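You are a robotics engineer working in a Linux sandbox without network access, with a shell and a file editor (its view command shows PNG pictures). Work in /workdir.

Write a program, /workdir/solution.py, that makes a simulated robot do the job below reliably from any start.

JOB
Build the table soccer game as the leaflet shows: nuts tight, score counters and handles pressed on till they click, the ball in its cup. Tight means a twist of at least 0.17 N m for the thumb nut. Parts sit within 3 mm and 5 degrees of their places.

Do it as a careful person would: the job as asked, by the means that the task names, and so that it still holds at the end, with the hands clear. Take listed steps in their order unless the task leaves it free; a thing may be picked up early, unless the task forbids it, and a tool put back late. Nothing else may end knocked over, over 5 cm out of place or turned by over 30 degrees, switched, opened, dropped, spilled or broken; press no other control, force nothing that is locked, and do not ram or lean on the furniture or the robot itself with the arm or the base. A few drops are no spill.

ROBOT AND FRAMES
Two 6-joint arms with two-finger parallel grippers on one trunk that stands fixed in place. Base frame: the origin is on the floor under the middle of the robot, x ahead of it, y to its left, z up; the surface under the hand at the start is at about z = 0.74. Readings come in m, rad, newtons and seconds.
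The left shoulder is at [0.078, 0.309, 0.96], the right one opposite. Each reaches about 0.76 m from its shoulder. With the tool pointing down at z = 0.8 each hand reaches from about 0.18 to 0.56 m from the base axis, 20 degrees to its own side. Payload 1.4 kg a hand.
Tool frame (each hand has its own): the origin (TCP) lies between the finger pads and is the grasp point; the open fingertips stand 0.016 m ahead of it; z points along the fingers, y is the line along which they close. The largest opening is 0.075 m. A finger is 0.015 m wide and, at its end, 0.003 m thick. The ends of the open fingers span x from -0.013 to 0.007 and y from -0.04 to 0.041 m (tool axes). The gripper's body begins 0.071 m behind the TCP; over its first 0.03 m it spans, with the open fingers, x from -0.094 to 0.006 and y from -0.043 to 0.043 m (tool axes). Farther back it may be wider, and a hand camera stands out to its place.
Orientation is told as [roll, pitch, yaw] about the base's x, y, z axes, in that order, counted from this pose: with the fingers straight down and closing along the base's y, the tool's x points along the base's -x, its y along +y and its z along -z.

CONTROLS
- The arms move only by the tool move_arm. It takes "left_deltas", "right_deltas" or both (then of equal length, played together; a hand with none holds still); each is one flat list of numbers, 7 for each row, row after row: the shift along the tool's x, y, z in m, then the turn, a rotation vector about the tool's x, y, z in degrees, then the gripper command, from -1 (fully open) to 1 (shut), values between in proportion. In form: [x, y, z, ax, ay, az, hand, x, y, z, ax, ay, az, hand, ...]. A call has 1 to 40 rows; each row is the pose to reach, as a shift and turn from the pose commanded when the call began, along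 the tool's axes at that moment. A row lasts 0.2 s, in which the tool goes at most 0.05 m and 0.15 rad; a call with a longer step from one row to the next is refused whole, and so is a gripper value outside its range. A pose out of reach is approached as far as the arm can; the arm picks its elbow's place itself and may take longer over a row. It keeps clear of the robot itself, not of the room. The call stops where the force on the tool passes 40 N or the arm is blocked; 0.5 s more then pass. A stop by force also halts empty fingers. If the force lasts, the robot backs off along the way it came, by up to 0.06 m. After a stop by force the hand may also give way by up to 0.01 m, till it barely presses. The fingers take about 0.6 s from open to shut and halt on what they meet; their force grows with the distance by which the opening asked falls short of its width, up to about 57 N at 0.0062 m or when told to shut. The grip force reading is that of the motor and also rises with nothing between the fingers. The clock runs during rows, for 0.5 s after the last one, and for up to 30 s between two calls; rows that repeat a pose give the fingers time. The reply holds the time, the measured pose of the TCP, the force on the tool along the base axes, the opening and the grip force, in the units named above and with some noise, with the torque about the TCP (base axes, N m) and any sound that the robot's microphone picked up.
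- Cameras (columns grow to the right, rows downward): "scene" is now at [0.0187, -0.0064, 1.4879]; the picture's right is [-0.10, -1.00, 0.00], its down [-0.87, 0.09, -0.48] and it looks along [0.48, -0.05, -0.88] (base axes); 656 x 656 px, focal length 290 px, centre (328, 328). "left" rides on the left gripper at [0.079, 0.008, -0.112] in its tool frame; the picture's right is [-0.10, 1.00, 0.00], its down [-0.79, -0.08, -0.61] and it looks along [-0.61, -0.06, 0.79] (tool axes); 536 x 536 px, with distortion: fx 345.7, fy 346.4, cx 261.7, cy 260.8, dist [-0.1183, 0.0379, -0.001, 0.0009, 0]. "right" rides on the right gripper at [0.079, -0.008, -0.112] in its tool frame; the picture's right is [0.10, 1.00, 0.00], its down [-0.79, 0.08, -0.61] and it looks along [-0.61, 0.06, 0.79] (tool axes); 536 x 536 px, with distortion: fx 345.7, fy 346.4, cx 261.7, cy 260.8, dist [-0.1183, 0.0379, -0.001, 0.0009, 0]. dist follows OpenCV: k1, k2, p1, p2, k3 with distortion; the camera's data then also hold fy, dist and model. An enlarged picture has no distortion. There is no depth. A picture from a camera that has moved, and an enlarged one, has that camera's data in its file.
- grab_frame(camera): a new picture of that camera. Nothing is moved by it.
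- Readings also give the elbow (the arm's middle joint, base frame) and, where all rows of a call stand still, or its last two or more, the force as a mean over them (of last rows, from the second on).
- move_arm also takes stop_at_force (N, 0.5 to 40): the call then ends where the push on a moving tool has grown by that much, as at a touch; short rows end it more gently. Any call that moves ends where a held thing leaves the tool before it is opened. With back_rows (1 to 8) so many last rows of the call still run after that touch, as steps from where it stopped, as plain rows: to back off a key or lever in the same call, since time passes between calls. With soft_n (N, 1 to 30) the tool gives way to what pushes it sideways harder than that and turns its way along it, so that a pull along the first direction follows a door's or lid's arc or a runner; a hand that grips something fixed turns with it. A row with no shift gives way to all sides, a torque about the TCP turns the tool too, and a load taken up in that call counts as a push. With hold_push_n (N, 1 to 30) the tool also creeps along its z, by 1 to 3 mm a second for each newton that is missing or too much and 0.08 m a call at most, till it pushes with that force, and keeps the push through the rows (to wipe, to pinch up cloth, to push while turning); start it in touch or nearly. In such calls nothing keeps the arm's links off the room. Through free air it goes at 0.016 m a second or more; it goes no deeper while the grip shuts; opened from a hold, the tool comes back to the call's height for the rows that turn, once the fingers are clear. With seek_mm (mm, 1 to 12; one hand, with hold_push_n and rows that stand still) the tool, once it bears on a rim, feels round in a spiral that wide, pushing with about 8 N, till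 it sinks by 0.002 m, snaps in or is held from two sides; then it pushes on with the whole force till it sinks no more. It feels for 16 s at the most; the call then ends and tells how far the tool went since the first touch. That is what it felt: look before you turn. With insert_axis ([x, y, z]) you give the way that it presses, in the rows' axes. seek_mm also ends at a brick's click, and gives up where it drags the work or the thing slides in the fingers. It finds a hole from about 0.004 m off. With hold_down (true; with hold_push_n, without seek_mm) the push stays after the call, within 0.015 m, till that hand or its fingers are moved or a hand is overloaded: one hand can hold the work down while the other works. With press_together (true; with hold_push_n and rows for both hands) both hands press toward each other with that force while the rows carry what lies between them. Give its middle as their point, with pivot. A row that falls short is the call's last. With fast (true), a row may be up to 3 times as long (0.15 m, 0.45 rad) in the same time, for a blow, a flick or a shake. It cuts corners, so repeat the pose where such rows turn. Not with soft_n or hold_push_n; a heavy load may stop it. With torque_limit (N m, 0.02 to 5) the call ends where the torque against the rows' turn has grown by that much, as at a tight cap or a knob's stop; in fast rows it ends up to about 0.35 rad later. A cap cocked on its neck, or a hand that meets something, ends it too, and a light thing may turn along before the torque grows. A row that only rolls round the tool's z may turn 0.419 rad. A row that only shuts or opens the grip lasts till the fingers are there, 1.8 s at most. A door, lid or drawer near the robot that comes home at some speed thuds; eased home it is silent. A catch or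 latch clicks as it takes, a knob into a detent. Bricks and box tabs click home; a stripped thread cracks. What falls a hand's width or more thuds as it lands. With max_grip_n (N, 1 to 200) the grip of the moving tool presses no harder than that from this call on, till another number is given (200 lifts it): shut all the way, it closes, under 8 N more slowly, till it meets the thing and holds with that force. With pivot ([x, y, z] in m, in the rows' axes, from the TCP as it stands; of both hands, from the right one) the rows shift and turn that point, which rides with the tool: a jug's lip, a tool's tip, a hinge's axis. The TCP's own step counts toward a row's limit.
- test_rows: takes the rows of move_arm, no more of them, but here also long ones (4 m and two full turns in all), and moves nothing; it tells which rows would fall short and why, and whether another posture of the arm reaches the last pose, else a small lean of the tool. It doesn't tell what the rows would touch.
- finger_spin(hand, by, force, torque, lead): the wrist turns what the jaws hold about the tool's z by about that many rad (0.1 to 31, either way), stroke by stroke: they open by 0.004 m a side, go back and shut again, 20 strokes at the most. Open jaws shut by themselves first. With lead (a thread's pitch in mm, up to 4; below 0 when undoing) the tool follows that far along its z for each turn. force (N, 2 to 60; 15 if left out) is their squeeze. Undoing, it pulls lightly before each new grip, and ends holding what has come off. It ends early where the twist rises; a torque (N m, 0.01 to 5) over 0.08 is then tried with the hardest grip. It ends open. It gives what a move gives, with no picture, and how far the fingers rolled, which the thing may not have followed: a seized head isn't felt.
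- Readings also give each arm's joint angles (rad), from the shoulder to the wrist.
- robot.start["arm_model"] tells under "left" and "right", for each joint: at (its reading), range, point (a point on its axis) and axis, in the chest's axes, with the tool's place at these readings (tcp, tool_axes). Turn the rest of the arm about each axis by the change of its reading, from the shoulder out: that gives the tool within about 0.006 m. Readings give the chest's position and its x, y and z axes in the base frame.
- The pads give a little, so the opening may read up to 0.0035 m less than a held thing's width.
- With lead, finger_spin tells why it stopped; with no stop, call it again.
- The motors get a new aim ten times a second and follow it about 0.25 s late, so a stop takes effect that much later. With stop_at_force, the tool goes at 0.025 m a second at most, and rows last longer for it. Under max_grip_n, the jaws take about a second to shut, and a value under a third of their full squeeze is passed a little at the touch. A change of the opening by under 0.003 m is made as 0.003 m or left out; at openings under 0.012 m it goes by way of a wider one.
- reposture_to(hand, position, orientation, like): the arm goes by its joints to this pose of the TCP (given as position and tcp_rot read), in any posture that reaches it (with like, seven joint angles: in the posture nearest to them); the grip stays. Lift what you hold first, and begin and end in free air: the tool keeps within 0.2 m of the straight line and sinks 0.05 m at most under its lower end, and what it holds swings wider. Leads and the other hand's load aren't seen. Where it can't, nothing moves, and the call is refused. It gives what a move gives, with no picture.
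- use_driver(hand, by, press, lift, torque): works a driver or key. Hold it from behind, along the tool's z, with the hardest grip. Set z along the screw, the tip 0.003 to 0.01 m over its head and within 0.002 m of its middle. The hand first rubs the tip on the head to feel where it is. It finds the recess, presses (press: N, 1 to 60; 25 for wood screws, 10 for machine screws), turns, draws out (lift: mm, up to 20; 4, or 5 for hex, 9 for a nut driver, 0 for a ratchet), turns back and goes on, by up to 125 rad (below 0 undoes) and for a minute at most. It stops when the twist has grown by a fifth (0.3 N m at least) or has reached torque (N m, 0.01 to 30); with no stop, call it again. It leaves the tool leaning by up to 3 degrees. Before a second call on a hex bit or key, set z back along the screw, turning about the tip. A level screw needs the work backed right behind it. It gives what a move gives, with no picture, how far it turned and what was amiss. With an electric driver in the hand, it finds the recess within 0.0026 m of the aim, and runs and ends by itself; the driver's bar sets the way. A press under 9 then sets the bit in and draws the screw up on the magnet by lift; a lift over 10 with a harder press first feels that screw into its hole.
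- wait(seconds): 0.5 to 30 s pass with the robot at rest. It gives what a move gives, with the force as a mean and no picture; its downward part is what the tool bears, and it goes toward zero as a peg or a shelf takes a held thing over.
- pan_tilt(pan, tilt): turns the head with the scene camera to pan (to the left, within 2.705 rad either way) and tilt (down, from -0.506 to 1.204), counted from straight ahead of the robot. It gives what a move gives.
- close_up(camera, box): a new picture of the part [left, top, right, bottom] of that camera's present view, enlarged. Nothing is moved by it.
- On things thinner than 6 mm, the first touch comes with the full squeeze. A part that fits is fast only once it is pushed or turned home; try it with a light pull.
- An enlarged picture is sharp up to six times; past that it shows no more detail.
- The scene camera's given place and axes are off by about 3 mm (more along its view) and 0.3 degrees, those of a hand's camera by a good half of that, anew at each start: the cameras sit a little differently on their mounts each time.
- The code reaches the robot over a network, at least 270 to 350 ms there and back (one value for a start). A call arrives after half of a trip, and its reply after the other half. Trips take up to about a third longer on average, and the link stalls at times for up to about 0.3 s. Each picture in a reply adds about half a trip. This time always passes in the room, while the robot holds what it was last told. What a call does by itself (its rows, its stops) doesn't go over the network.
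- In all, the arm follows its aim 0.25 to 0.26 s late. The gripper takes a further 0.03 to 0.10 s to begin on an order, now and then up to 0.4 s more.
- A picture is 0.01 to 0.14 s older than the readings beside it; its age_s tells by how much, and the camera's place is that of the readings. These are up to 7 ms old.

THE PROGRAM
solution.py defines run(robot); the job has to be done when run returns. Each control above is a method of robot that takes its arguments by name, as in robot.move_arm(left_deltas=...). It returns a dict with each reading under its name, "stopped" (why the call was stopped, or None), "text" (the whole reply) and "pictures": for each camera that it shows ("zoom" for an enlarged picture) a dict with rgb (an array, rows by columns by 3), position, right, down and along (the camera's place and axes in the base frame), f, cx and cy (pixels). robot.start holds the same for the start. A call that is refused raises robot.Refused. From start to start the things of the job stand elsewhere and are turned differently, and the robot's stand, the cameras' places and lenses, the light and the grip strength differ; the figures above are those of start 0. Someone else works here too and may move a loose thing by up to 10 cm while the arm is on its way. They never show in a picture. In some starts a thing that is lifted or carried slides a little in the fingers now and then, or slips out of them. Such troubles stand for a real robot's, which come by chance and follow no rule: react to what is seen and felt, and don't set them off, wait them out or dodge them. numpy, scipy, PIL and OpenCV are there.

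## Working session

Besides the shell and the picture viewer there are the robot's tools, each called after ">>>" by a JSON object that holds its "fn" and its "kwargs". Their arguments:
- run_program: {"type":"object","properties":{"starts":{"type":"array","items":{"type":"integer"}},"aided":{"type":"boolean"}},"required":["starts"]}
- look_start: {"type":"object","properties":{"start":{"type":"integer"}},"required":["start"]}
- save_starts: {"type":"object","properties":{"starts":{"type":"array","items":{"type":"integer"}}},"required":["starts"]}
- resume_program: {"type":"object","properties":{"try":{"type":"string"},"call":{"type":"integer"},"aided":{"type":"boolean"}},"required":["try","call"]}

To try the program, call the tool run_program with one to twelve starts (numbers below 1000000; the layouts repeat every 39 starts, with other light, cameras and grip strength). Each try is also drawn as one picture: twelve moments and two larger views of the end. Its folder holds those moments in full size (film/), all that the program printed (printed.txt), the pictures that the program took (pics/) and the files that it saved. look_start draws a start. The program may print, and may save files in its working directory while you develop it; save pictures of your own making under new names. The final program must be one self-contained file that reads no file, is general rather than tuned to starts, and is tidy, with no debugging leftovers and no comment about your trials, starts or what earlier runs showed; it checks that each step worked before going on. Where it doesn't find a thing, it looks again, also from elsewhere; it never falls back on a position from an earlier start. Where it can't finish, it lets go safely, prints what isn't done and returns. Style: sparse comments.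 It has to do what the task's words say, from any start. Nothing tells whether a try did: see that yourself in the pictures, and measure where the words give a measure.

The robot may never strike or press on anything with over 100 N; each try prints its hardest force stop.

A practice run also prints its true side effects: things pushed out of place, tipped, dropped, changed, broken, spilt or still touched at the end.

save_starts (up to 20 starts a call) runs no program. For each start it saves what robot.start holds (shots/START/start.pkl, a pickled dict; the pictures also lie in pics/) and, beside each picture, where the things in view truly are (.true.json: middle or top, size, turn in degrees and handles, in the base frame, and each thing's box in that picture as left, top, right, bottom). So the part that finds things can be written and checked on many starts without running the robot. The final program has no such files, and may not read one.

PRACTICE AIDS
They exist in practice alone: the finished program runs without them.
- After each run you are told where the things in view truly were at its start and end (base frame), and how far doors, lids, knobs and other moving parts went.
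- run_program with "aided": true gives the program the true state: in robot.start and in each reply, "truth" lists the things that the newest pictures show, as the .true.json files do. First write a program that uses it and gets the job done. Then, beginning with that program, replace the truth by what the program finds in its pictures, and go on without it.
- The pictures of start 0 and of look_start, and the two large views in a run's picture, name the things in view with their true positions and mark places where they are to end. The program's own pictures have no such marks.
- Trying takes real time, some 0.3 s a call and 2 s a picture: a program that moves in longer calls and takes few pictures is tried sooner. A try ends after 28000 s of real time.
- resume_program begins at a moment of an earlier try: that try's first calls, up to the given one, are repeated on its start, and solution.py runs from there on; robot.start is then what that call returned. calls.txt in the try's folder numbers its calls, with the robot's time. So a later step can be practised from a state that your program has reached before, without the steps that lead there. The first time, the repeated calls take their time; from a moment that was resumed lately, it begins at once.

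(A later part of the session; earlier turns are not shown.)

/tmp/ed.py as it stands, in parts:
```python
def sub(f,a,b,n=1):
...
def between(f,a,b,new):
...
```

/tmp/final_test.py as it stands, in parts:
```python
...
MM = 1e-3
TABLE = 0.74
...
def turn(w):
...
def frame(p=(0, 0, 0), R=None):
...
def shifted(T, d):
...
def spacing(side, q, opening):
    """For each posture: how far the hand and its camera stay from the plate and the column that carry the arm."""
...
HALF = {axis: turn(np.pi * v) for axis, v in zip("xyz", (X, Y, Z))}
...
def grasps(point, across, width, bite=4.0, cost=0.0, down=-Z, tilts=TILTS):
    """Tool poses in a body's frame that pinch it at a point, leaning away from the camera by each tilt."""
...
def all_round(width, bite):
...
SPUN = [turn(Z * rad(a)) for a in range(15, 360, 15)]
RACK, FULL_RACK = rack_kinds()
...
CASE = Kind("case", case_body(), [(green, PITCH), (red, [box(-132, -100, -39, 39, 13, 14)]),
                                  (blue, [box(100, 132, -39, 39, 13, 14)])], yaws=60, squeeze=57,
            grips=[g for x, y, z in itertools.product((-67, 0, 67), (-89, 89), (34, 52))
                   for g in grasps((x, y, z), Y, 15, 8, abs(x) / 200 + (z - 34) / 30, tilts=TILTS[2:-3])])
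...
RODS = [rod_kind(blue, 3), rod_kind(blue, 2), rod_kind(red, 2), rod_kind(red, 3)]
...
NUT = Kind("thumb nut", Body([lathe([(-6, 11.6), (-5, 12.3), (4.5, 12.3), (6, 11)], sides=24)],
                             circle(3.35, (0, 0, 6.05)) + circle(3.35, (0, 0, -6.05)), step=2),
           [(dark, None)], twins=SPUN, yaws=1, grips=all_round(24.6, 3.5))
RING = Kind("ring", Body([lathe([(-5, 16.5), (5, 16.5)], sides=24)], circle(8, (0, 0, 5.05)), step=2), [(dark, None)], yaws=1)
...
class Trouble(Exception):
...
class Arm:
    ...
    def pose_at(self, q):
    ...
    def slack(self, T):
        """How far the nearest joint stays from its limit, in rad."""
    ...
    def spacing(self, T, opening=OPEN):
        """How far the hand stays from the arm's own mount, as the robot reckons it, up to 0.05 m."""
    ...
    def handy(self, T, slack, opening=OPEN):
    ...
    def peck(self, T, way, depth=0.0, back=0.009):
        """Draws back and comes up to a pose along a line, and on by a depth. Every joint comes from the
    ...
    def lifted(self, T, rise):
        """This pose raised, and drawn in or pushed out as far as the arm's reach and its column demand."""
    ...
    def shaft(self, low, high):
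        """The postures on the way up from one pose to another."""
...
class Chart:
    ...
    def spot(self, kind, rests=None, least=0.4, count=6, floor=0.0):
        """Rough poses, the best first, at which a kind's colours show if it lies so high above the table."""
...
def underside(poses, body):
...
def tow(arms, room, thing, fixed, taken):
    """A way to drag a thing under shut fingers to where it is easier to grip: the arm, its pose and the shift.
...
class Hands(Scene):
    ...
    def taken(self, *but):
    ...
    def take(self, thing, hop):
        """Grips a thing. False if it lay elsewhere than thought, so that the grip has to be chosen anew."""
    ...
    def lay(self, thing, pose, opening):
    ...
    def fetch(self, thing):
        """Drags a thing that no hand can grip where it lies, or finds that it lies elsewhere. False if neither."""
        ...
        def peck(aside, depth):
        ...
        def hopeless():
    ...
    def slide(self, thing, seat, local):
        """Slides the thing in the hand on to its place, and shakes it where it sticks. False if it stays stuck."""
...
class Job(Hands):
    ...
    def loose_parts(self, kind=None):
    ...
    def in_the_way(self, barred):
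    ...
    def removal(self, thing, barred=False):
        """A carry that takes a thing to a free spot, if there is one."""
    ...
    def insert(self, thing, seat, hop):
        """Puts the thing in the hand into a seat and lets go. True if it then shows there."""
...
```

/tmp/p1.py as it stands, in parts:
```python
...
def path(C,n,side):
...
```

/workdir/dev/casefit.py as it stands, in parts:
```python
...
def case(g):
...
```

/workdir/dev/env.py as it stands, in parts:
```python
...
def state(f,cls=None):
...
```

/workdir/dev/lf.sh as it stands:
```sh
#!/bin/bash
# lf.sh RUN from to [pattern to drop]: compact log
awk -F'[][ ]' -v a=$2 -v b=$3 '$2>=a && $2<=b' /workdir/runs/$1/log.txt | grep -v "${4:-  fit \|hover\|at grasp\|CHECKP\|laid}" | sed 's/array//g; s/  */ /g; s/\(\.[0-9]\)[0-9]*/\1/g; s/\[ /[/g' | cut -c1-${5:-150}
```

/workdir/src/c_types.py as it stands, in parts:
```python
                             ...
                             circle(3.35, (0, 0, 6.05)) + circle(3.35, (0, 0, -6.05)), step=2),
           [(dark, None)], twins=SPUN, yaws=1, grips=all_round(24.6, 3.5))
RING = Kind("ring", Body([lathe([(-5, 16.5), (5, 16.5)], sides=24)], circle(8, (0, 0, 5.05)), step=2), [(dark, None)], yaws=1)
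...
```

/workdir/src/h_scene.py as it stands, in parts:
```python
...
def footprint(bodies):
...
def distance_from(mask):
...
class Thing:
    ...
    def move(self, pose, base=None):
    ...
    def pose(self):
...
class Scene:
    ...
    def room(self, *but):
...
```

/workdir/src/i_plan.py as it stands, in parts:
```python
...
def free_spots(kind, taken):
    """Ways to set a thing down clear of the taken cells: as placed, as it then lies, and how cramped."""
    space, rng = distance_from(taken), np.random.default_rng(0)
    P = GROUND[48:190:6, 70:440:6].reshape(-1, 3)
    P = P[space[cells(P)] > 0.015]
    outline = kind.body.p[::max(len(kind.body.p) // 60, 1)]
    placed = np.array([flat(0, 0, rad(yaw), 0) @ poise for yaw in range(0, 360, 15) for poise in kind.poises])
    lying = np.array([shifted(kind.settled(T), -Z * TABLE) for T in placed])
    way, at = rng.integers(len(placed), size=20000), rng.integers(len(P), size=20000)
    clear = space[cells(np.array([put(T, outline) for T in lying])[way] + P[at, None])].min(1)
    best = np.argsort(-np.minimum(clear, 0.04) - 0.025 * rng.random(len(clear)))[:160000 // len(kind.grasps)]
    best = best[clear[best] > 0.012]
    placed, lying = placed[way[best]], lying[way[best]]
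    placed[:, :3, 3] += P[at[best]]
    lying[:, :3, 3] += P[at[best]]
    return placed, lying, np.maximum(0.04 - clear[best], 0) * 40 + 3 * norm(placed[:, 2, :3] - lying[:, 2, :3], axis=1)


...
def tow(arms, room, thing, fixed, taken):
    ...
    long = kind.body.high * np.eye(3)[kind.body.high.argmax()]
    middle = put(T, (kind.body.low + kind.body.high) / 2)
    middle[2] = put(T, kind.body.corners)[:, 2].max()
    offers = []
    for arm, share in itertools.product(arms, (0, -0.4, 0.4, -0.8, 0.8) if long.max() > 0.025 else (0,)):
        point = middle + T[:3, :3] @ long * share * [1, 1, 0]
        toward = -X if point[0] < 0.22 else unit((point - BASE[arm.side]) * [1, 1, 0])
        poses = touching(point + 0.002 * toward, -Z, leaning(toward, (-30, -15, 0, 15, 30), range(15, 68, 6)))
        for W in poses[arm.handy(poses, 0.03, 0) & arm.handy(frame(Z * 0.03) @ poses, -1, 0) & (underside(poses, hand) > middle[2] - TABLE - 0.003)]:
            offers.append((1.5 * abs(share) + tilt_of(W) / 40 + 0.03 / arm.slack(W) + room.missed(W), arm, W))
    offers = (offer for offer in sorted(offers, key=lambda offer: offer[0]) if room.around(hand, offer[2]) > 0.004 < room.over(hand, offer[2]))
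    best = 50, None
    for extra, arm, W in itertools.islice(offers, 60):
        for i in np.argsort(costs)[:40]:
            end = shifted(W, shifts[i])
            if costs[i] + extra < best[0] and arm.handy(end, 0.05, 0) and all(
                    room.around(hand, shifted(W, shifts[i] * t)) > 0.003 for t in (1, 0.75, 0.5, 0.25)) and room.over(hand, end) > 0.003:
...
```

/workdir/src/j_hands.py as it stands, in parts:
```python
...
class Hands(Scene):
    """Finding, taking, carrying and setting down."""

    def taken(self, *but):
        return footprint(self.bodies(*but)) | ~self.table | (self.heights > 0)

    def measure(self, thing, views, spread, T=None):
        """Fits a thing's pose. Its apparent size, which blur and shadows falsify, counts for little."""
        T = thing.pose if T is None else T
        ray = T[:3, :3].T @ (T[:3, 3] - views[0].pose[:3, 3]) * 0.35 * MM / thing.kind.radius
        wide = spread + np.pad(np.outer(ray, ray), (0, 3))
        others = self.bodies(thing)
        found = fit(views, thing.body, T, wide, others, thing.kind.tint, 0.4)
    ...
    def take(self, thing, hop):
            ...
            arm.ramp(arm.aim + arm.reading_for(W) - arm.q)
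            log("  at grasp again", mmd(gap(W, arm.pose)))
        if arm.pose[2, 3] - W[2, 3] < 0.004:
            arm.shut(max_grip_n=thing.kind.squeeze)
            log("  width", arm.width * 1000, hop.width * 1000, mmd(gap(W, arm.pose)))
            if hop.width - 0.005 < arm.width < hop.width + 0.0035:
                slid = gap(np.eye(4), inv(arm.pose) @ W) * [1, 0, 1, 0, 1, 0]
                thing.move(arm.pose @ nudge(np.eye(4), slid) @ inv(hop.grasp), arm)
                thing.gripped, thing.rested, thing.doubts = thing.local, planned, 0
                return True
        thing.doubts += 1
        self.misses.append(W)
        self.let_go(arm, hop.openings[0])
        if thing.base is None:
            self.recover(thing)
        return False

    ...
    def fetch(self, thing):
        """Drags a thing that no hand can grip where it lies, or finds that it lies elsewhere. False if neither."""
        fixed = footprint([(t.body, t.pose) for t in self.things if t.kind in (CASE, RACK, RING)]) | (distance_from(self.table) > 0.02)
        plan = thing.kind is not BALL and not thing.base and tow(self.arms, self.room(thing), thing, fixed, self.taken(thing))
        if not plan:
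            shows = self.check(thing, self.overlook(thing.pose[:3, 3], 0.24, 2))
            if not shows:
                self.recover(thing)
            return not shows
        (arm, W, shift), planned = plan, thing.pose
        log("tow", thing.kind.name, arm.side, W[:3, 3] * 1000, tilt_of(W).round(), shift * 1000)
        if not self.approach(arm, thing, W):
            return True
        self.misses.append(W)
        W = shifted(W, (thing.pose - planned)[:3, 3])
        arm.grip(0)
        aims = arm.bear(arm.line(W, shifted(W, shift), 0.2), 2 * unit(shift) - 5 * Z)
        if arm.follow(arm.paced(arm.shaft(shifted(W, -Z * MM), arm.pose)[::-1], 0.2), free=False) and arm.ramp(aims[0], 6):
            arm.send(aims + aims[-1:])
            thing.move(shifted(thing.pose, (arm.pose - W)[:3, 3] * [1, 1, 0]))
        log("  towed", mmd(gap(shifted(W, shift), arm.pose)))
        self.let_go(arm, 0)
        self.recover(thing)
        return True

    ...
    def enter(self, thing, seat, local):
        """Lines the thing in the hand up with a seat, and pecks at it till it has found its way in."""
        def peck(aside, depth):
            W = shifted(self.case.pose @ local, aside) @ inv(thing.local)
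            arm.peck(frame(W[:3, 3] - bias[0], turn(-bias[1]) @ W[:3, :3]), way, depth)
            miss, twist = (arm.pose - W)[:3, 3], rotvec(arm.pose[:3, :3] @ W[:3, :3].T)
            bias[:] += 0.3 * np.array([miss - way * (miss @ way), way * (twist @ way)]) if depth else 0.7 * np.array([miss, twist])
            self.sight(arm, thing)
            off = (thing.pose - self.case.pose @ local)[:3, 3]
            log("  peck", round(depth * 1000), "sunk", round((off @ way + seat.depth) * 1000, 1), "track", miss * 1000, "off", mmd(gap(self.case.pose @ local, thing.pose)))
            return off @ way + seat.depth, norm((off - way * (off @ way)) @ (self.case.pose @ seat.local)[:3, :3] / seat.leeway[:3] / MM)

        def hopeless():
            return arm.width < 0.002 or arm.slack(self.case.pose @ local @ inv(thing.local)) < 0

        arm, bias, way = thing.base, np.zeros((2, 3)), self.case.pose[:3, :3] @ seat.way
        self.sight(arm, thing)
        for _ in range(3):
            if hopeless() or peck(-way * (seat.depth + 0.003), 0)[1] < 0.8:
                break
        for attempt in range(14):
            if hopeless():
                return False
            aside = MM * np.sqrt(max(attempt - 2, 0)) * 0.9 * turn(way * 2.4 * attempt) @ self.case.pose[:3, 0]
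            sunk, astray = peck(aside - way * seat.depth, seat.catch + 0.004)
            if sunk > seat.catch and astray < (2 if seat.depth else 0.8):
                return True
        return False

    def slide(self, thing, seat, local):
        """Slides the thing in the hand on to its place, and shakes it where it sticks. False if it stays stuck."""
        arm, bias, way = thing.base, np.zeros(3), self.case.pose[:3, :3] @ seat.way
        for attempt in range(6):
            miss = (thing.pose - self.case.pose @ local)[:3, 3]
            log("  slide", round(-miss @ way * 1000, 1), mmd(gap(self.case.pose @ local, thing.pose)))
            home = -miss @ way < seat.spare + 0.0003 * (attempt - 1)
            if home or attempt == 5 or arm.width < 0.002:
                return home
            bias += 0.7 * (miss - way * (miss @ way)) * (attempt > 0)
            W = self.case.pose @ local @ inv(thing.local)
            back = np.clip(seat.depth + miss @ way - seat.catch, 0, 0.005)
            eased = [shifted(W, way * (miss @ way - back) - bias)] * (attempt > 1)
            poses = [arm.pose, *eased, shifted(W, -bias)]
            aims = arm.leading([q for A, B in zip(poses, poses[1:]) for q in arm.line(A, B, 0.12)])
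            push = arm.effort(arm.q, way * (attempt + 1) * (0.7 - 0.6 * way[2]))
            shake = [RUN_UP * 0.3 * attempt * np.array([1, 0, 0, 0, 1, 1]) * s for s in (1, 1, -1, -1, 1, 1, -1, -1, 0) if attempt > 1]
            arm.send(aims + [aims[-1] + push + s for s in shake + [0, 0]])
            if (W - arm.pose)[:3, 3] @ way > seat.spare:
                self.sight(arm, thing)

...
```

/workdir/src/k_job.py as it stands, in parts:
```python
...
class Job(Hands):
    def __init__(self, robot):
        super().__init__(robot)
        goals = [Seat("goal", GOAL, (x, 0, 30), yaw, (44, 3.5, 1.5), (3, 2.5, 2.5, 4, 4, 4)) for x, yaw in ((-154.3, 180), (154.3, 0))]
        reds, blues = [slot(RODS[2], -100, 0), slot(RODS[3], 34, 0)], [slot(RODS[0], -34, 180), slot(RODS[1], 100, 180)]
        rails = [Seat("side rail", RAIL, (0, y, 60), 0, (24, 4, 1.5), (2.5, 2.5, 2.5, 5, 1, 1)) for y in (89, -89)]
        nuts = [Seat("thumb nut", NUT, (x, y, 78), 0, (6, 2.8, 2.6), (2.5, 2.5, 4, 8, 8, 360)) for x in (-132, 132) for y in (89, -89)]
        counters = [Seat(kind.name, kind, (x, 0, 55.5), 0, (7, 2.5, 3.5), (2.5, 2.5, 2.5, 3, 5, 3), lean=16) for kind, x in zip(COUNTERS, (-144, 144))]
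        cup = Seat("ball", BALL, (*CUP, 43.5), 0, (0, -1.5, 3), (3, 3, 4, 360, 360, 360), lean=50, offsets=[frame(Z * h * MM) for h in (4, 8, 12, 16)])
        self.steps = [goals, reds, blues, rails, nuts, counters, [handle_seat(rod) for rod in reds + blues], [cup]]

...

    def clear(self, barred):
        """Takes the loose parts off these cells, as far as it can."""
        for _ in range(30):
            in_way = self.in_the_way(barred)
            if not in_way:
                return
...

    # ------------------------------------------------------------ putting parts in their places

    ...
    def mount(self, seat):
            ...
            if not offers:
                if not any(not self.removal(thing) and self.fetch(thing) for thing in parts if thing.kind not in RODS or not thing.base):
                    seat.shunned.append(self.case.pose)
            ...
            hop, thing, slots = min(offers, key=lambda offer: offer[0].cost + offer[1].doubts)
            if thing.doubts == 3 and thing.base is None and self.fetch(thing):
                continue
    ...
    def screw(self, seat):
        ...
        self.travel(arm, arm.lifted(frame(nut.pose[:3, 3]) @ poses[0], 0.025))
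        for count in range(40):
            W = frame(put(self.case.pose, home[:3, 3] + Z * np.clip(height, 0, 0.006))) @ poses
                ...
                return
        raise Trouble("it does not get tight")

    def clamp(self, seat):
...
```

```bash
cd /workdir; cat /tmp/ed.py; cat > /tmp/e1.py <<'E'
import sys; sys.path.insert(0,'/tmp'); from ed import *
sub('c_types','''           [(dark, None)], twins=SPUN, yaws=1, grips=all_round(24.6, 3.5))''',
'''           [(dark, None)], [(0, 0, 0), (0, 90, 0)], SPUN, poises=[(0, lean, 0) for lean in (0, 0, 0, 0, 22, 90)],
           grips=all_round(24.6, 3.5) + grasps((0, 0, 0), Y, 24.6, 3.5, 3, X, (-50, -45, -38, -32, 32, 38)))''')
sub('i_plan','160000 // len','200000 // len')
sub('j_hands','''    """Finding, taking, carrying and setting down."""
''','''    """Finding, taking, carrying and setting down."""

    fumbles = 0
''')
sub('j_hands','''thing.gripped, thing.rested, thing.doubts = thing.local, planned, 0
                return True
        thing.doubts += 1
''','''thing.gripped, thing.rested, thing.doubts, self.fumbles = thing.local, planned, 0, 0
                return True
        thing.doubts += 1
        self.fumbles += 1
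''')
sub('j_hands','''        fixed = footprint([(t.body, t.pose) for t in self.things if t.kind in (CASE''','''        self.fumbles = 0
        fixed = footprint([(t.body, t.pose) for t in self.things if t.kind in (CASE''')
between('j_hands','        for attempt in range(14):','    def slide(','''        tries = 0
        for _ in range(16):
            if hopeless():
                return False
            aside = MM * np.sqrt(max(tries - 2, 0)) * 0.9 * turn(way * 2.4 * tries) @ self.case.pose[:3, 0]
            sunk, astray = peck(aside - way * seat.depth, seat.catch + 0.004)
            if sunk > seat.catch and astray < (2 if seat.depth else 1.2):
                return True
            tries += 1
            if seat.kind is NUT and -0.006 < sunk < -0.0015:
                # It met the post early, so it hangs lower in the fingers than it seems to.
                lower = frame(-sunk * way @ arm.pose[:3, :3])
                thing.local, thing.gripped, tries = lower @ thing.local, lower @ thing.gripped, min(tries, 2)
        return False

''')
sub('k_job','(0, -1.5, 3), (3, 3, 4','(0, -6, 7), (3, 3, 4')
between('k_job','    def clear(self, barred):','    # ------------------------------------------------------------ putting parts','''    def set_aside(self, thing, barred=False):
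        """Has a go at taking a thing to a free spot. False if there is no way to."""
        hop = self.removal(thing, barred)
        if hop and self.take(thing, hop):
            self.lay(thing, hop.pose, hop.openings[1])
        return hop is not None

    def loosen(self, things, barred=False):
        """Makes one of these things easier to grip, by dragging it or by taking a neighbour away. False if it cannot."""
        around = distance_from(footprint([(thing.body, thing.pose) for thing in things])) < 0.09
        neighbours = [thing for thing in self.in_the_way(around) if thing not in things]
        return any(self.fetch(thing) for thing in things) or any(self.set_aside(thing, barred | around) for thing in neighbours)

    def clear(self, barred):
        """Takes the loose parts off these cells, as far as it can."""
        for _ in range(30):
            in_way = self.in_the_way(barred)
            if not any(self.set_aside(thing, barred) for thing in in_way) and not self.loosen(in_way, barred):
                break
        for thing in in_way:
            thing.stuck = True

''')
sub('k_job','''if not any(not self.removal(thing) and self.fetch(thing) for thing in parts if thing.kind not in RODS or not thing.base):''',
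 '''if not self.loosen([thing for thing in parts if (thing.kind not in RODS or not thing.base) and not self.removal(thing)]):''')
sub('k_job','if thing.doubts == 3 and thing.base is None','if self.fumbles > 2 and thing.base is None')
sub('k_job','for count in range(40):','for count in range(1100 // len(poses)):')
sub('k_job','''        raise Trouble("it does not get tight")
''','''        if twist < 0.1 and height < 0.003 and not slipped:
            self.overturn(seat)
        raise Trouble("it does not get tight")

    def overturn(self, seat):
        """Takes off a nut that spins on the rail, as it does upside down, and stands it on its rim."""
        nut, seat.thing = seat.thing, None
        upended = nut.pose @ frame(R=HALF["x"])
        for S in NUT.twins:
            nut.move(upended @ S, self.case)
            if self.set_aside(nut):
                return
''')
E
python3 /tmp/e1.py; cat /tmp/t1.py; ls runs/048_start40 | head -50; cat dev/x9.py dev/_c9.py dev/x8.py dev/ck.py
```

```text
def sub(f,a,b,n=1):
    f=f if '/' in f else 'src/'+f+'.py'
    s=open(f).read(); assert s.count(a)>=1,(f,a); assert n==0 or s.count(a)==n,(f,a,s.count(a)); open(f,'w').write(s.replace(a,b))
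def between(f,a,b,new):
    f=f if '/' in f else 'src/'+f+'.py'
    s=open(f).read(); assert s.count(a)==1,(f,a,s.count(a)); i=s.index(a); j=s.index(b,i) if b else len(s); open(f,'w').write(s[:i]+new+s[j:])
import sys; sys.path.insert(0,'/workdir/dev')
from env import *
S=state('048_start61/state0976.pkl'); nut=S.loose_parts(NUT)[0]; print(nut.pose[:3,3],nut.doubts)
Image.fromarray(topview(S,2)).save('/tmp/m.png')
room=S.room(nut); hand=hand_at(0); point=nut.pose[:3,3]+Z*.006
for arm in S.arms:
    print(arm.side,np.degrees(arm.errors[:6]).round(1))
    poses=touching(point-.002*X,-Z,leaning(-X,range(-60,61,15),range(15,68,6)))
    sl=arm.slack(poses); sp=arm.spacing(poses,0); sp2=arm.spacing(frame(Z*.03)@poses,0); un=underside(poses,hand)>point[2]-TABLE-.003
    ok=(sl>.03)&un; print(ok.sum(),np.sort(np.minimum(sp,sp2)[ok])[::-1][:10].round(3))
    for i in np.argsort(-np.minimum(sp,sp2)*ok)[:6]: print('  ',tilt_of(poses[i]).round(),poses[i][:3,2].round(2),poses[i][:3,0].round(2),sl[i].round(2),sp[i].round(3),sp2[i].round(3),round(room.around(hand,poses[i]),3),round(room.over(hand,poses[i]),3))
    W=nut.pose@NUT.grasps; ok=arm.slack(W)>.035; s=np.minimum(arm.spacing(W,.031),arm.spacing(frame(Z*.03)@W,.031)); print('grips',np.sort(s[ok])[::-1][:5].round(3))
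calls.txt
film
film.png
fits.pkl
log.txt
pics
printed.txt
solution.py
state0064.pkl
state0093.pkl
state0257.pkl
state0281.pkl
state0307.pkl
state0383.pkl
state0431.pkl
state0459.pkl
state0539.pkl
state0676.pkl
state0815.pkl
state0955.pkl
state2883.pkl
tape00.pkl
tape01.pkl
tape02.pkl
tape03.pkl
tape04.pkl
tape05.pkl
tape06.pkl
tape07.pkl
tape08.pkl
tape09.pkl
tape10.pkl
tape11.pkl
tape12.pkl
tape13.pkl
tape14.pkl
tape15.pkl
tape16.pkl
tape17.pkl
tape18.pkl
tape19.pkl


def run(robot):
    robot = Tape(robot)
    S = load_state(Job.__new__(Job), robot, '/workdir/runs/' + FROM)
    robot.n = int(FROM[-8:-4])
    S.__dict__.setdefault('ghosts', [])
    try:
        exec(TODO, dict(globals(), S=S, L=S.left, R=S.right, robot=robot))
    except Exception:
        log(traceback.format_exc()); print(traceback.format_exc()[-600:])

FROM = '044_start26/state0375.pkl'
TODO = '''
S.complete(min(S.steps[4], key=lambda s: s.strain(S.case.pose[None])[0]))
'''


# ======================== dev scenarios
class Cap(BaseException): pass
DROPS = {}
_travel = Scene.travel
def _dropping(self, arm, T, rest=2, alone=True):
    if _TAPE[0].t > CAP: raise Cap()
    load = self.load(arm)
    key = load and next((k for k in DROPS if k in load.kind.name and DROPS[k]), None)
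    if key and (DROPS[key][0] == 'table' or norm((T @ load.local - self.case.pose)[:2, 3]) < 0.22):
        where = DROPS[key].pop(0)
        P = np.r_[arm.hand.corners, put(load.local, load.body.corners)]
        if where == 'table':
            W = shifted(arm.pose, 0.03 * unit((T - arm.pose)[:3, 3] * [1, 1, 0]))
        else:
            d = (self.case.pose - T @ load.local)[:3, 3] * [1, 1, 0]
            W = shifted(T, d * min(0.075 / norm(d), 1) + [0, 0.01, 0])
            W = W @ frame(R=turn(Z * 0.25 * np.sign(arm.reading_for(W)[5])))
        _travel(self, arm, arm.lifted(W, max(-self.headroom(W, P), 0)), 0)
        log('TEST DROP', load.kind.name, where, load.pose[:3, 3] * 1000)
        arm.grip(OPEN)
        raise Trouble('test drop')
    return _travel(self, arm, T, rest, alone)
Scene.travel = _dropping


def run(robot):
    robot = Tape(robot)
    S = Job(robot)
    start = int(os.getcwd().split('start')[-1])
    steps, drops, light = PLANS.get(start, (range(8), {}, False))
    DROPS.update(drops)
    S.steps = [S.steps[i][:1] if light and i in (4, 5, 6) else S.steps[i] for i in steps]
    if light == 'weak':
        S.steps[-1] = [handle_seat(r) for r in S.steps[0]]
        S.press = lambda loads, limit: Job.press(S, loads, 10)
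    elif light is True: S.screw = S.clamp = S.centre = lambda seat: None
    try:
        S.survey(); checkpoint(S, True)
        if light == 'tip':
            for k, g in enumerate(S.loose_parts(GOAL)):
                placed, _, costs = free_spots(GOAL, S.taken(g)); sel = placed[:, 2, 0] * (1 - 2 * k) > 0.5
                for _ in range(3):
                    hop = route(S.arms, S.room(g), g, (placed[sel], costs[sel]))
                    if hop and g in S.things and S.take(g, hop):
                        S.lay(g, hop.pose, hop.openings[1]); log('TIPPED', g.pose[:3] @ np.diag([1, 1, 1, 1000])); S.recover(g); log('NOW', S.things[-1].pose[:3] @ np.diag([1, 1, 1, 1000])); break
        for step in S.steps:
            try: S.work_through(step)
            except Exception as e:
                log('GAVE UP', e, '' if isinstance(e, Trouble) else traceback.format_exc()); print('GAVE UP', repr(e)); checkpoint(S)
                if not GO_ON: break
                try: S.regroup()
                except Trouble: pass
        S.finish()
        log('END', [s.name for s in S.seats() if not s.done]); print('not done:', [s.name for s in S.seats() if not s.done])
    except (Exception, Cap):
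        log(traceback.format_exc()); print(traceback.format_exc()[-300:]); checkpoint(S)


# ======================== dev checkpoints
import os, sys
def _named():
    g = globals(); out = {}
    for k in [*LOOSE, *RODS, CASE, RACK]: out['K' + k.name] = k; out['B' + k.name] = k.body
    out['KFULL'] = FULL_RACK; out['BFULL'] = FULL_RACK.body
    for n in ('Thing', 'Scene', 'Arm', 'Calibration', 'View', 'Body', 'Hands', 'Planner', 'Job', 'Seat', 'Hop'):
        if n in g: out['C' + n] = g[n]
    return out
def save_state(S, name, album=False):
    ids = {id(v): k for k, v in _named().items()}; ids[id(S.left.robot)] = 'robot'
    class P(pickle.Pickler):
        def persistent_id(s, o): return ids.get(id(o))
    keep = S.album
    if not album: S.album = []
    with open(name, 'wb') as f: P(f).dump({k: v for k, v in S.__dict__.items() if not callable(v)})
    S.album = keep
def load_state(S, robot, name):
    names = dict(_named(), robot=robot)
    class U(pickle.Unpickler):
        def persistent_load(s, k): return names[k]
    S.__dict__.update(U(open(name, 'rb')).load()); return S
def checkpoint(S, album=False):
    t = _TAPE[0]
    try: save_state(S, f'state{t.n:04d}.pkl', album); log('CHECKPOINT', t.n)
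    except Exception as e: log('CHECKPOINT FAILED', e)


_measure = Hands.measure
def _logged_measure(self, thing, views, spread, T=None):
    T0 = thing.pose if T is None else T
    found = _measure(self, thing, views, spread, T)
    t = _TAPE[0]
    if t is not None and t.f:
        vs = []
        for v in views:
            new = not hasattr(v, 'vid')
            if new: v.vid = (t.n, id(v))
            vs.append(dict(vid=v.vid, pose=v.pose, f=v.f, centre=v.centre, width=v.arm.width, tool=v.arm.pose_at(v.q),
                           jpg=cv2.imencode('.jpg', v.image[..., ::-1], [1, 96])[1] if new else None))
        with open('fits.pkl', 'ab') as f:
            pickle.dump(dict(n=t.n, kind=thing.kind.name, views=vs, T0=T0, spread=spread, pose=found.pose, score=found.score,
                             others=[(o.kind.name, o.pose) for o in self.things if o is not thing]), f)
    return found
Hands.measure = _logged_measure
```

```bash
cd /workdir; dev/lf.sh 048_start58 1925 1965 | head -22; echo; dev/lf.sh 048_start58 2140 2300 | tail -22; echo; dev/lf.sh 048_start54 2025 2060 | head -16;  dev/lf.sh 048_start54 2170 2300 | tail -12; OMP_NUM_THREADS=1 python3 /tmp/v2.py 048_start58 1930 1975 ball 8
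```

```text
[1926 4232s] width 21.1 22.0 [-0.8 0.1 0.5 0.0 0.1 -0.1]
[1933 4252s] peck 0 sunk -5.9 track [0.4 0.7 2.4] off [1.9 2. 5.8 -0.1 0.4 -0.3]
[1936 4257s] peck 0 sunk -3.1 track [0.2 -0.0 0.2] off [2.3 1.5 3.1 -0.1 -0.2 0.1]
[1939 4261s] peck 0 sunk -2.8 track [-0.1 -0.3 -0.0] off [2.1 1.5 2.8 -0.1 0.0 -0.0]
[1942 4266s] peck 2 sunk -1.6 track [-0.0 -1.7 1.6] off [1.6 0.0 1.6 -0.4 -0.0 0.0]
[1945 4271s] peck 2 sunk -2.7 track [-0.4 -0.2 2.5] off [2.1 1.5 2.6 -0.3 0.1 -0.1 ]
[1948 4276s] peck 2 sunk -2.5 track [-0.0 -0.1 2.7] off [2.0 1.4 2.5 -0.3 0.1 0.2]
[1951 4281s] peck 2 sunk -2.6 track [-0.1 -2.0 2.4] off [2. -0.6 2.5 -0.7 0.0 -0.0]
[1954 4286s] peck 2 sunk -2.8 track [0.7 0.4 2.6] off [2.0 2.1 2.8 -0.4 0.1 -0.0]
[1957 4291s] peck 2 sunk -2.3 track [-1.0 -1.7 2.3] off [1.9 1.2 2.3 -0.5 0.1 -0.2 ]
[1960 4296s] peck 2 sunk -2.5 track [0.7 -0.9 2.4 ] off [1.9 -0.7 2.4 -0.7 0.1 0.1]
[1963 4301s] peck 2 sunk -3.2 track [-0.5 -0.2 3.0] off [1.6 3.6 3.1 -0.5 -0.0 -0.2]

[2144 4674s] stand ball 0.9 [460. -60.] 12 [4.0 0.7]
[2144 4674s] route case 1 hops 2.9 right 48 checks [460. -60.] tilts 15.0 15.0
[2155 4709s] width 15.5 15.0 [0.5 0.3 -0.1 0.3 0.2 0.1]
[2167 4729s] case off [2.1 1.1 0. 0. 0. -0.5]
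[2167 4729s] route ball 2 hops 5.3 left 13686 checks [325. 285.] tilts 7.0 7.0
[2178 4764s] width 21.1 22.0 [-0.2 -0.9 -0.0 -0.0 0.2 -0.0]
[2185 4783s] route ball 1 hops 3.2 left 198 checks [314.7 -157.4] tilts 7.0 7.0
[2194 4807s] width 21.1 22.0 [-0.0 1.5 0.4 0.6 0.2 -0.3 ]
[2201 4824s] peck 0 sunk -3.8 track [-0.3 0.6 0.1] off [-1.8 -1.7 3.8 -0.2 -0.1 -0.6]
[2204 4829s] peck 0 sunk -3.1 track [-2.3 -0.1 0.1] off [-1.8 -1.7 3.1 -0.2 -0.0 0.1]
[2207 4834s] peck 0 sunk -2.2 track [-2.5 -0.8 -0.9] off [-1.4 -1.5 2.2 -0.0 -0. 0.0]
[2210 4839s] peck 2 sunk -1.0 track [-2.2 -2.4 1. ] off [-0.1 -0.7 1.0 0.0 -0.2 -0.1]
[2210 4839s] slide 1.0 [-0.1 -0.7 1.0 0.0 -0.2 -0.1]
[2215 4844s] seated ball [0.2 -0.0 -0.0 -2.2 2.6 0.7] 0.9
[2215 4844s] DONE ball
[2222 4861s] END []

[2027 4421s] width 21.0 22.0 [1.1 0.3 3.3 -0.1 0.0 0.0]
[2033 4432s] peck 0 sunk -7.4 track [0.7 0.6 3.9] off [-2.3 0.0 7.4 -0.4 0.2 -0.5]
[2036 4437s] peck 0 sunk -5.2 track [2.2 -0.9 1.9] off [-2.2 -0.8 5.1 -0.3 0.3 -0.2]
[2039 4442s] peck 0 sunk -4.4 track [2.4 -1.0 1.1] off [-2.3 -1.1 4.3 -0.3 0.3 -0.4]
[2042 4447s] peck 2 sunk 0.1 track [3.6 0.2 -0.2 ] off [-2.1 -2.8 -0.0 -0.7 0.6 0.0]
[2045 4452s] peck 2 sunk -0.1 track [3.4 0.7 -0.3] off [-1.7 -3.0 0.1 -1.3 1.2 -0.0]
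[2048 4457s] peck 2 sunk -0.8 track [2.5 0.5 0.5] off [-1.3 -2.5 0.7 -1.0 0.6 0.3]
[2051 4462s] peck 2 sunk 0.7 track [3.3 -0.1 -0.6] off [-1.8 -2.5 -0.6 -1.2 1.0 -0.2]
[2054 4468s] peck 2 sunk 0.2 track [1.3 0.2 -0.4 ] off [-1.5 -2.3 -0.1 -0.9 0.7 0. ]
[2057 4473s] peck 2 sunk -0.8 track [3.4 1.9 0.7] off [-0.8 -2.9 0.8 -1.4 1. -0.0]
[2060 4478s] peck 2 sunk -2.2 track [1.5 -1.2 2.1] off [-1.1 -1.9 2.2 -1.0 1.1 -0.3]
[2170 4683s] route case 1 hops 2.9 right 88 checks [400. -210.] tilts 15.0 15.0
[2180 4714s] width 15.2 15.0 [1.2 0.2 1.0 0.1 0.4 -0.0]
[2192 4734s] case off [2.9 4.0 0. 0. 0. -0.1]
[2192 4734s] route ball 1 hops 9.4 right 6086 checks [561.1 -146.5] tilts 15.0 15.0
[2202 4762s] width 21.0 22.0 [0.0 0.3 0.6 0.0 -0.0 -0.0]
[2208 4775s] peck 0 sunk -4.9 track [0.3 -0.5 1.9] off [-3.1 -1.6 4.9 -0.0 0.2 -0.8]
[2211 4780s] peck 0 sunk -3.9 track [0.9 -0.9 0.3 ] off [-0.5 -1.2 3.8 -0.2 0.0 -0.1]
[2214 4785s] peck 2 sunk -0.4 track [1.7 -0.5 0.5] off [0.5 -1.9 0.4 -0.5 -0.1 -0.2]
[2214 4785s] slide 0.5 [0.5 -1.9 0.4 -0.5 -0.1 -0.2]
[2219 4790s] seated ball [0.3 -0.2 -0.2 -2.6 -1.6 1.3] 0.9
[2219 4790s] DONE ball
[2226 4805s] END []
```

View /tmp/m.png

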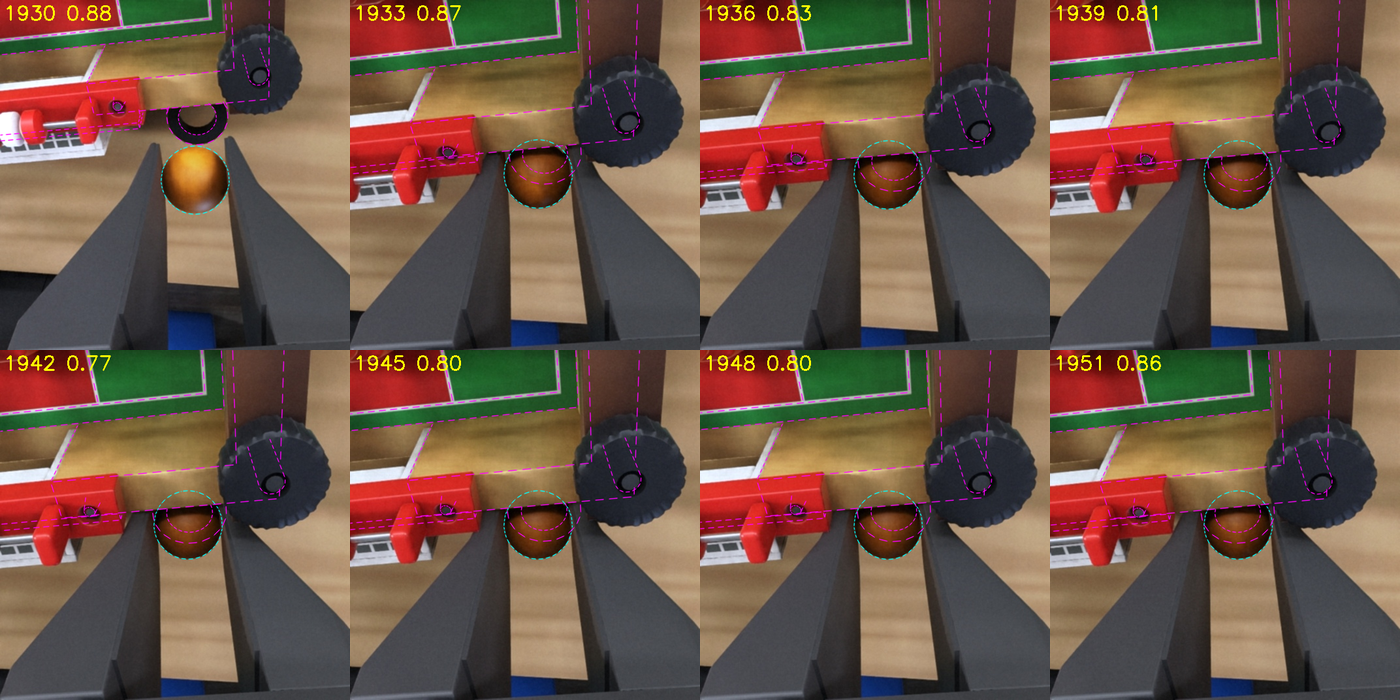

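```bash
cd /workdir; cat > /tmp/e2.py <<'E'
import sys; sys.path.insert(0,'/tmp'); from ed import *
sub('k_job','(0, -6, 7), (3, 3, 4','(0, -5, 6), (3, 3, 4')
sub('j_hands','peck(aside - way * seat.depth, seat.catch + 0.004)','peck(aside - way * seat.depth, max(seat.catch, -MM) + 0.004)')
E
python3 /tmp/e2.py; OMP_NUM_THREADS=1 python3 /tmp/t1.py; cat src/a_kin.py
```

```text
[0.16 0.01 0.75] 0
left [-0.2  0.1  0.2  1.6  0.6 -2.7]
831 [0. 0. 0. 0. 0. 0. 0. 0. 0. 0.]
   63.0 [-0.89  0.   -0.45] [-0. -1.  0.] 0.04 0.02 0.003 -0.003 0.01
   51.0 [-0.75 -0.2  -0.63] [ 0.4   0.62 -0.67] 0.45 0.006 0.003 -0.009 0.011
   51.0 [-0.78  0.   -0.63] [ 0.44  0.71 -0.55] 0.28 0.005 0.003 0.001 0.019
   51.0 [-0.78  0.   -0.63] [ 0.55  0.5  -0.67] 0.22 0.002 0.003 0.0 0.014
   57.0 [-0.84  0.   -0.54] [ 0.27  0.87 -0.42] 0.12 0.013 0.001 -0.001 0.018
   51.0 [-0.75  0.2  -0.63] [ 0.41  0.89 -0.2 ] 0.04 0.005 0.001 -0.002 0.011
grips [-0.01 -0.01 -0.01 -0.01 -0.01]
right [ 0.3  0.5 -0.4  2.1 -0.6  2.2]
815 [ 0.  0.  0.  0.  0.  0. -0. -0. -0. -0.]
   51.0 [-0.78  0.   -0.63] [ 0.55 -0.5  -0.67] 0.23 0.002 0.002 -0.002 -0.003
   63.0 [-0.89  0.   -0.45] [ 0.  1. -0.] 0.03 0.016 0.002 -0.001 0.008
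   51.0 [-0.78  0.   -0.63] [ 0.44 -0.71 -0.55] 0.26 0.004 0.002 -0.002 0.004
   51.0 [-0.75  0.2  -0.63] [ 0.4  -0.62 -0.67] 0.43 0.005 0.002 -0.0 -0.001
   57.0 [-0.84  0.   -0.54] [ 0.27 -0.87 -0.42] 0.09 0.013 0.0 0.005 0.012
   51.0 [-0.78  0.   -0.63] [ 0.31 -0.87 -0.39] 0.24 0.008 0.0 0.01 0.015
grips [-0.01 -0.01 -0.01 -0.01 -0.01]


# ---------------------------------------------------------------- arm geometry

BASE = {"left": np.array([0.06, 0.3, 0.96]), "right": np.array([0.06, -0.3, 0.96])}
SHOULDER, UPPER, FORE, BEND, WRIST = 0.02, 0.264, 0.2522, 0.24, 0.0738
HAND = np.array([0.0443, 0.0, 0.1664])
LOW = np.array([-2.5, -1.53, BEND, -1.535, -1.535, -2.059])
HIGH = np.array([2.5, 2.05, 3.05, 1.535, 1.535, 2.059])
# Spheres round one half of the hand: centre and radius in mm, and whether they ride on the finger.
HULL = np.array([(6, 3, 14, 33, 1), (10, 29, -31, 20, 1), (-34, 5, -24, 41, 1), (18, 61, -52, 0, 1), (-89, 23, -60, 36, 1),
                 (-80, 24, -82, 51, 0), (-18, 14, -73, 54, 0), (144, 34, -114, 2, 0), (99, 32, -47, 0, 0), (-22, 0, -183, 74, 0)])


def joints(side, T):
    """Joint angles for tool poses; the elbow's falls below its limit where they are out of reach."""
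    R = T[..., :3, :3]
    d = T[..., :3, 3] - R @ HAND - BASE[side]
    a = np.arctan2(d[..., 1], d[..., 0])
    ca, sa = np.cos(a)[..., None], np.sin(a)[..., None]
    R = R @ DOWN
    m0, m1, m2 = ca * R[..., 0, :] + sa * R[..., 1, :], ca * R[..., 1, :] - sa * R[..., 0, :], R[..., 2, :]
    pitch = np.arctan2(m0[..., 2], m2[..., 2])
    r = np.hypot(d[..., 0], d[..., 1]) - SHOULDER + WRIST * np.sin(pitch)
    z = d[..., 2] + WRIST * np.cos(pitch)
    k = (r * r + z * z - UPPER ** 2 - FORE ** 2) / (2 * UPPER * FORE)
    e = np.arccos(np.clip(k, -1, 1))
    lift = np.arctan2(r, z) - np.arctan2(FORE * np.sin(e), UPPER + FORE * np.cos(e))
    return np.stack([a, lift, e + BEND - np.maximum(k - 1, 0), np.pi + pitch - lift - e - BEND,
                     -np.arcsin(np.clip(m1[..., 2], -1, 1)), np.arctan2(m1[..., 0], m1[..., 1])], -1)


def links(side, q):
    """The joints' axes and places, and the tool's pose."""
    A = turn(Z * q[0])
    out, across = A[:, 0], A[:, 1]
    shoulder = BASE[side] + SHOULDER * out
    elbow = shoulder + UPPER * (np.sin(q[1]) * out + np.cos(q[1]) * Z)
    fore = q[1] + q[2] - BEND
    wrist = elbow + FORE * (np.sin(fore) * out + np.cos(fore) * Z)
    P = A @ turn(Y * (q[1] + q[2] + q[3] - np.pi))
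    centre = wrist - WRIST * P[:, 2]
    R = P @ turn(X * q[4]) @ turn(Z * q[5]) @ DOWN
    axes = np.array([Z, across, across, across, P[:, 0], -R[:, 2]])
    return axes, np.array([BASE[side], shoulder, elbow, wrist, centre, centre]), frame(centre + R @ HAND, R)


def weight_torques(axes, at, T):
    masses = [(1, 1.2, (at[1] + at[2]) / 2), (2, 1.0, (at[2] + at[3]) / 2), (3, 0.8, (at[3] + at[4]) / 2),
              (5, 0.8, put(T, (-0.04, 0, -0.11)))]
    return sum(np.sum(np.cross(p - at, -9.8 * m * Z) * axes, 1) * (np.arange(6) <= i) for i, m, p in masses)


def spacing(side, q, opening):
    """For each posture: how far the hand and its camera stay from the plate and the column that carry the arm."""
    swing, lift, elbow, wrist = q.T[:4, :, None]
    fore, pitch = lift + elbow - BEND, lift + elbow + wrist - np.pi
    R = Rotation.from_euler("YXZ", np.c_[pitch, q[:, 4:]]).as_matrix() @ DOWN
    centres, aside = R @ (HAND + HULL[:, :3] * MM * [1, 0, 1]).T, HULL[:, 1] * MM + np.outer(opening, HULL[:, 4]) / 2
    out, across, up = np.concatenate([centres + s * R[..., 1:2] * aside[:, None] for s in (1, -1)], 2).swapaxes(0, 1)
    out = out + SHOULDER + UPPER * np.sin(lift) + FORE * np.sin(fore) - WRIST * np.sin(pitch)
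    z = up + BASE[side][2] + UPPER * np.cos(lift) + FORE * np.cos(fore) - WRIST * np.cos(pitch)
    x = BASE[side][0] + out * np.cos(swing) - across * np.sin(swing)
    plate = norm(np.maximum([x - 0.13, np.abs(z - 0.824) - 0.031], 0), axis=0)
    column = norm(np.maximum([np.hypot(out, across) - 0.032, z - 1.055], 0), axis=0)
    return (np.minimum(plate, column) - np.tile(HULL[:, 3], 2) * MM).min(1)
```

View /tmp/m.png

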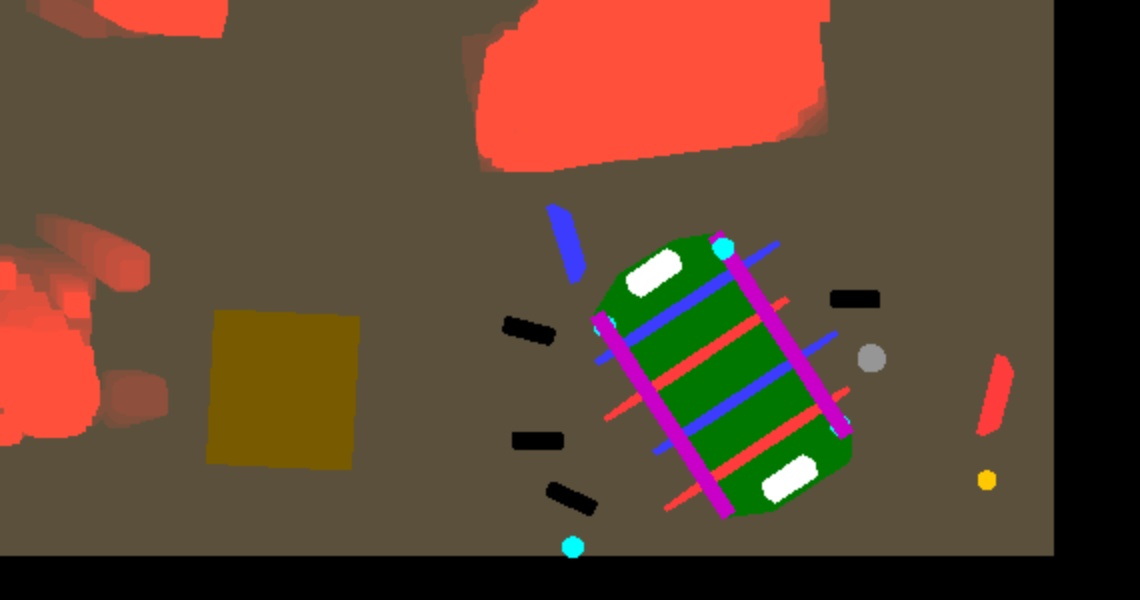

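```bash
cd /workdir; cat > /tmp/e3.py <<'E'
import sys; sys.path.insert(0,'/tmp'); from ed import *
sub('i_plan','''        for W in poses[arm.handy(poses, 0.03, 0) & arm.handy(frame(Z * 0.03) @ poses, -1, 0) & (underside(poses, hand) > middle[2] - TABLE - 0.003)]:''',
'''        poses = poses[underside(poses, hand) > middle[2] - TABLE - 0.003]
        for W in poses[arm.handy(poses, 0.03, 0) & arm.handy(frame((0.018, 0, 0.03)) @ poses, -1, 0)]:''')
E
python3 /tmp/e3.py; cat > /tmp/t2.py <<'E'
import sys; sys.path.insert(0,'/workdir/dev')
from env import *
S=state('048_start61/state0976.pkl'); nut=S.loose_parts(NUT)[0]
def plan():
    fixed = footprint([(t.body, t.pose) for t in S.things if t.kind in (CASE, RACK, RING)]) | (distance_from(S.table) > 0.02)
    p=tow(S.arms,S.room(nut),nut,fixed,S.taken(nut)); print(p and (p[0].side,p[1].round(2),p[2])); return p
plan()
around = distance_from(footprint([(nut.body, nut.pose)])) < 0.09
nb=[t for t in S.in_the_way(around) if t is not nut]; print([(t.kind.name,t.pose[:2,3],bool(S.removal(t,around))) for t in nb])
for t in nb:
    S.things.remove(t); p=plan()
if p:
    arm,W,shift=p
    hi=arm.lifted(W,.06); print(hi[:3,3]-W[:3,3], arm.slack(hi)); arm.opening=arm.width=0
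    for q in arm.shaft(shifted(W,-Z*MM),hi): T=arm.pose_at(q); print((T-W)[:3,3].round(3),arm.slack(T).round(2),arm.spacing(T,0).round(3))
E
OMP_NUM_THREADS=1 python3 /tmp/t2.py
```

```text
('left', array([[-0.06,  0.79, -0.61,  0.17],
       [ 0.99, -0.06, -0.16,  0.01],
       [-0.16, -0.61, -0.78,  0.77],
       [ 0.  ,  0.  ,  0.  ,  1.  ]]), array([0.07, 0.08, 0.  ]))
route handle 1 hops 3.6 right 6 checks [ 235. -390.] tilts 7.0 7.0
[('handle', array([0.23, 0.01]), True)]
('left', array([[-0.06,  0.79, -0.61,  0.17],
       [ 0.99, -0.06, -0.16,  0.01],
       [-0.16, -0.61, -0.78,  0.77],
       [ 0.  ,  0.  ,  0.  ,  1.  ]]), array([0.07, 0.  , 0.  ]))
[ 0.03 -0.01  0.06] 0.3590060300599135
[-0.  0. -0.] 0.45 0.013
[ 0.01 -0.01  0.02] 0.42 0.009
[ 0.01 -0.01  0.04] 0.41 0.009
[ 0.03 -0.01  0.06] 0.36 0.025
```

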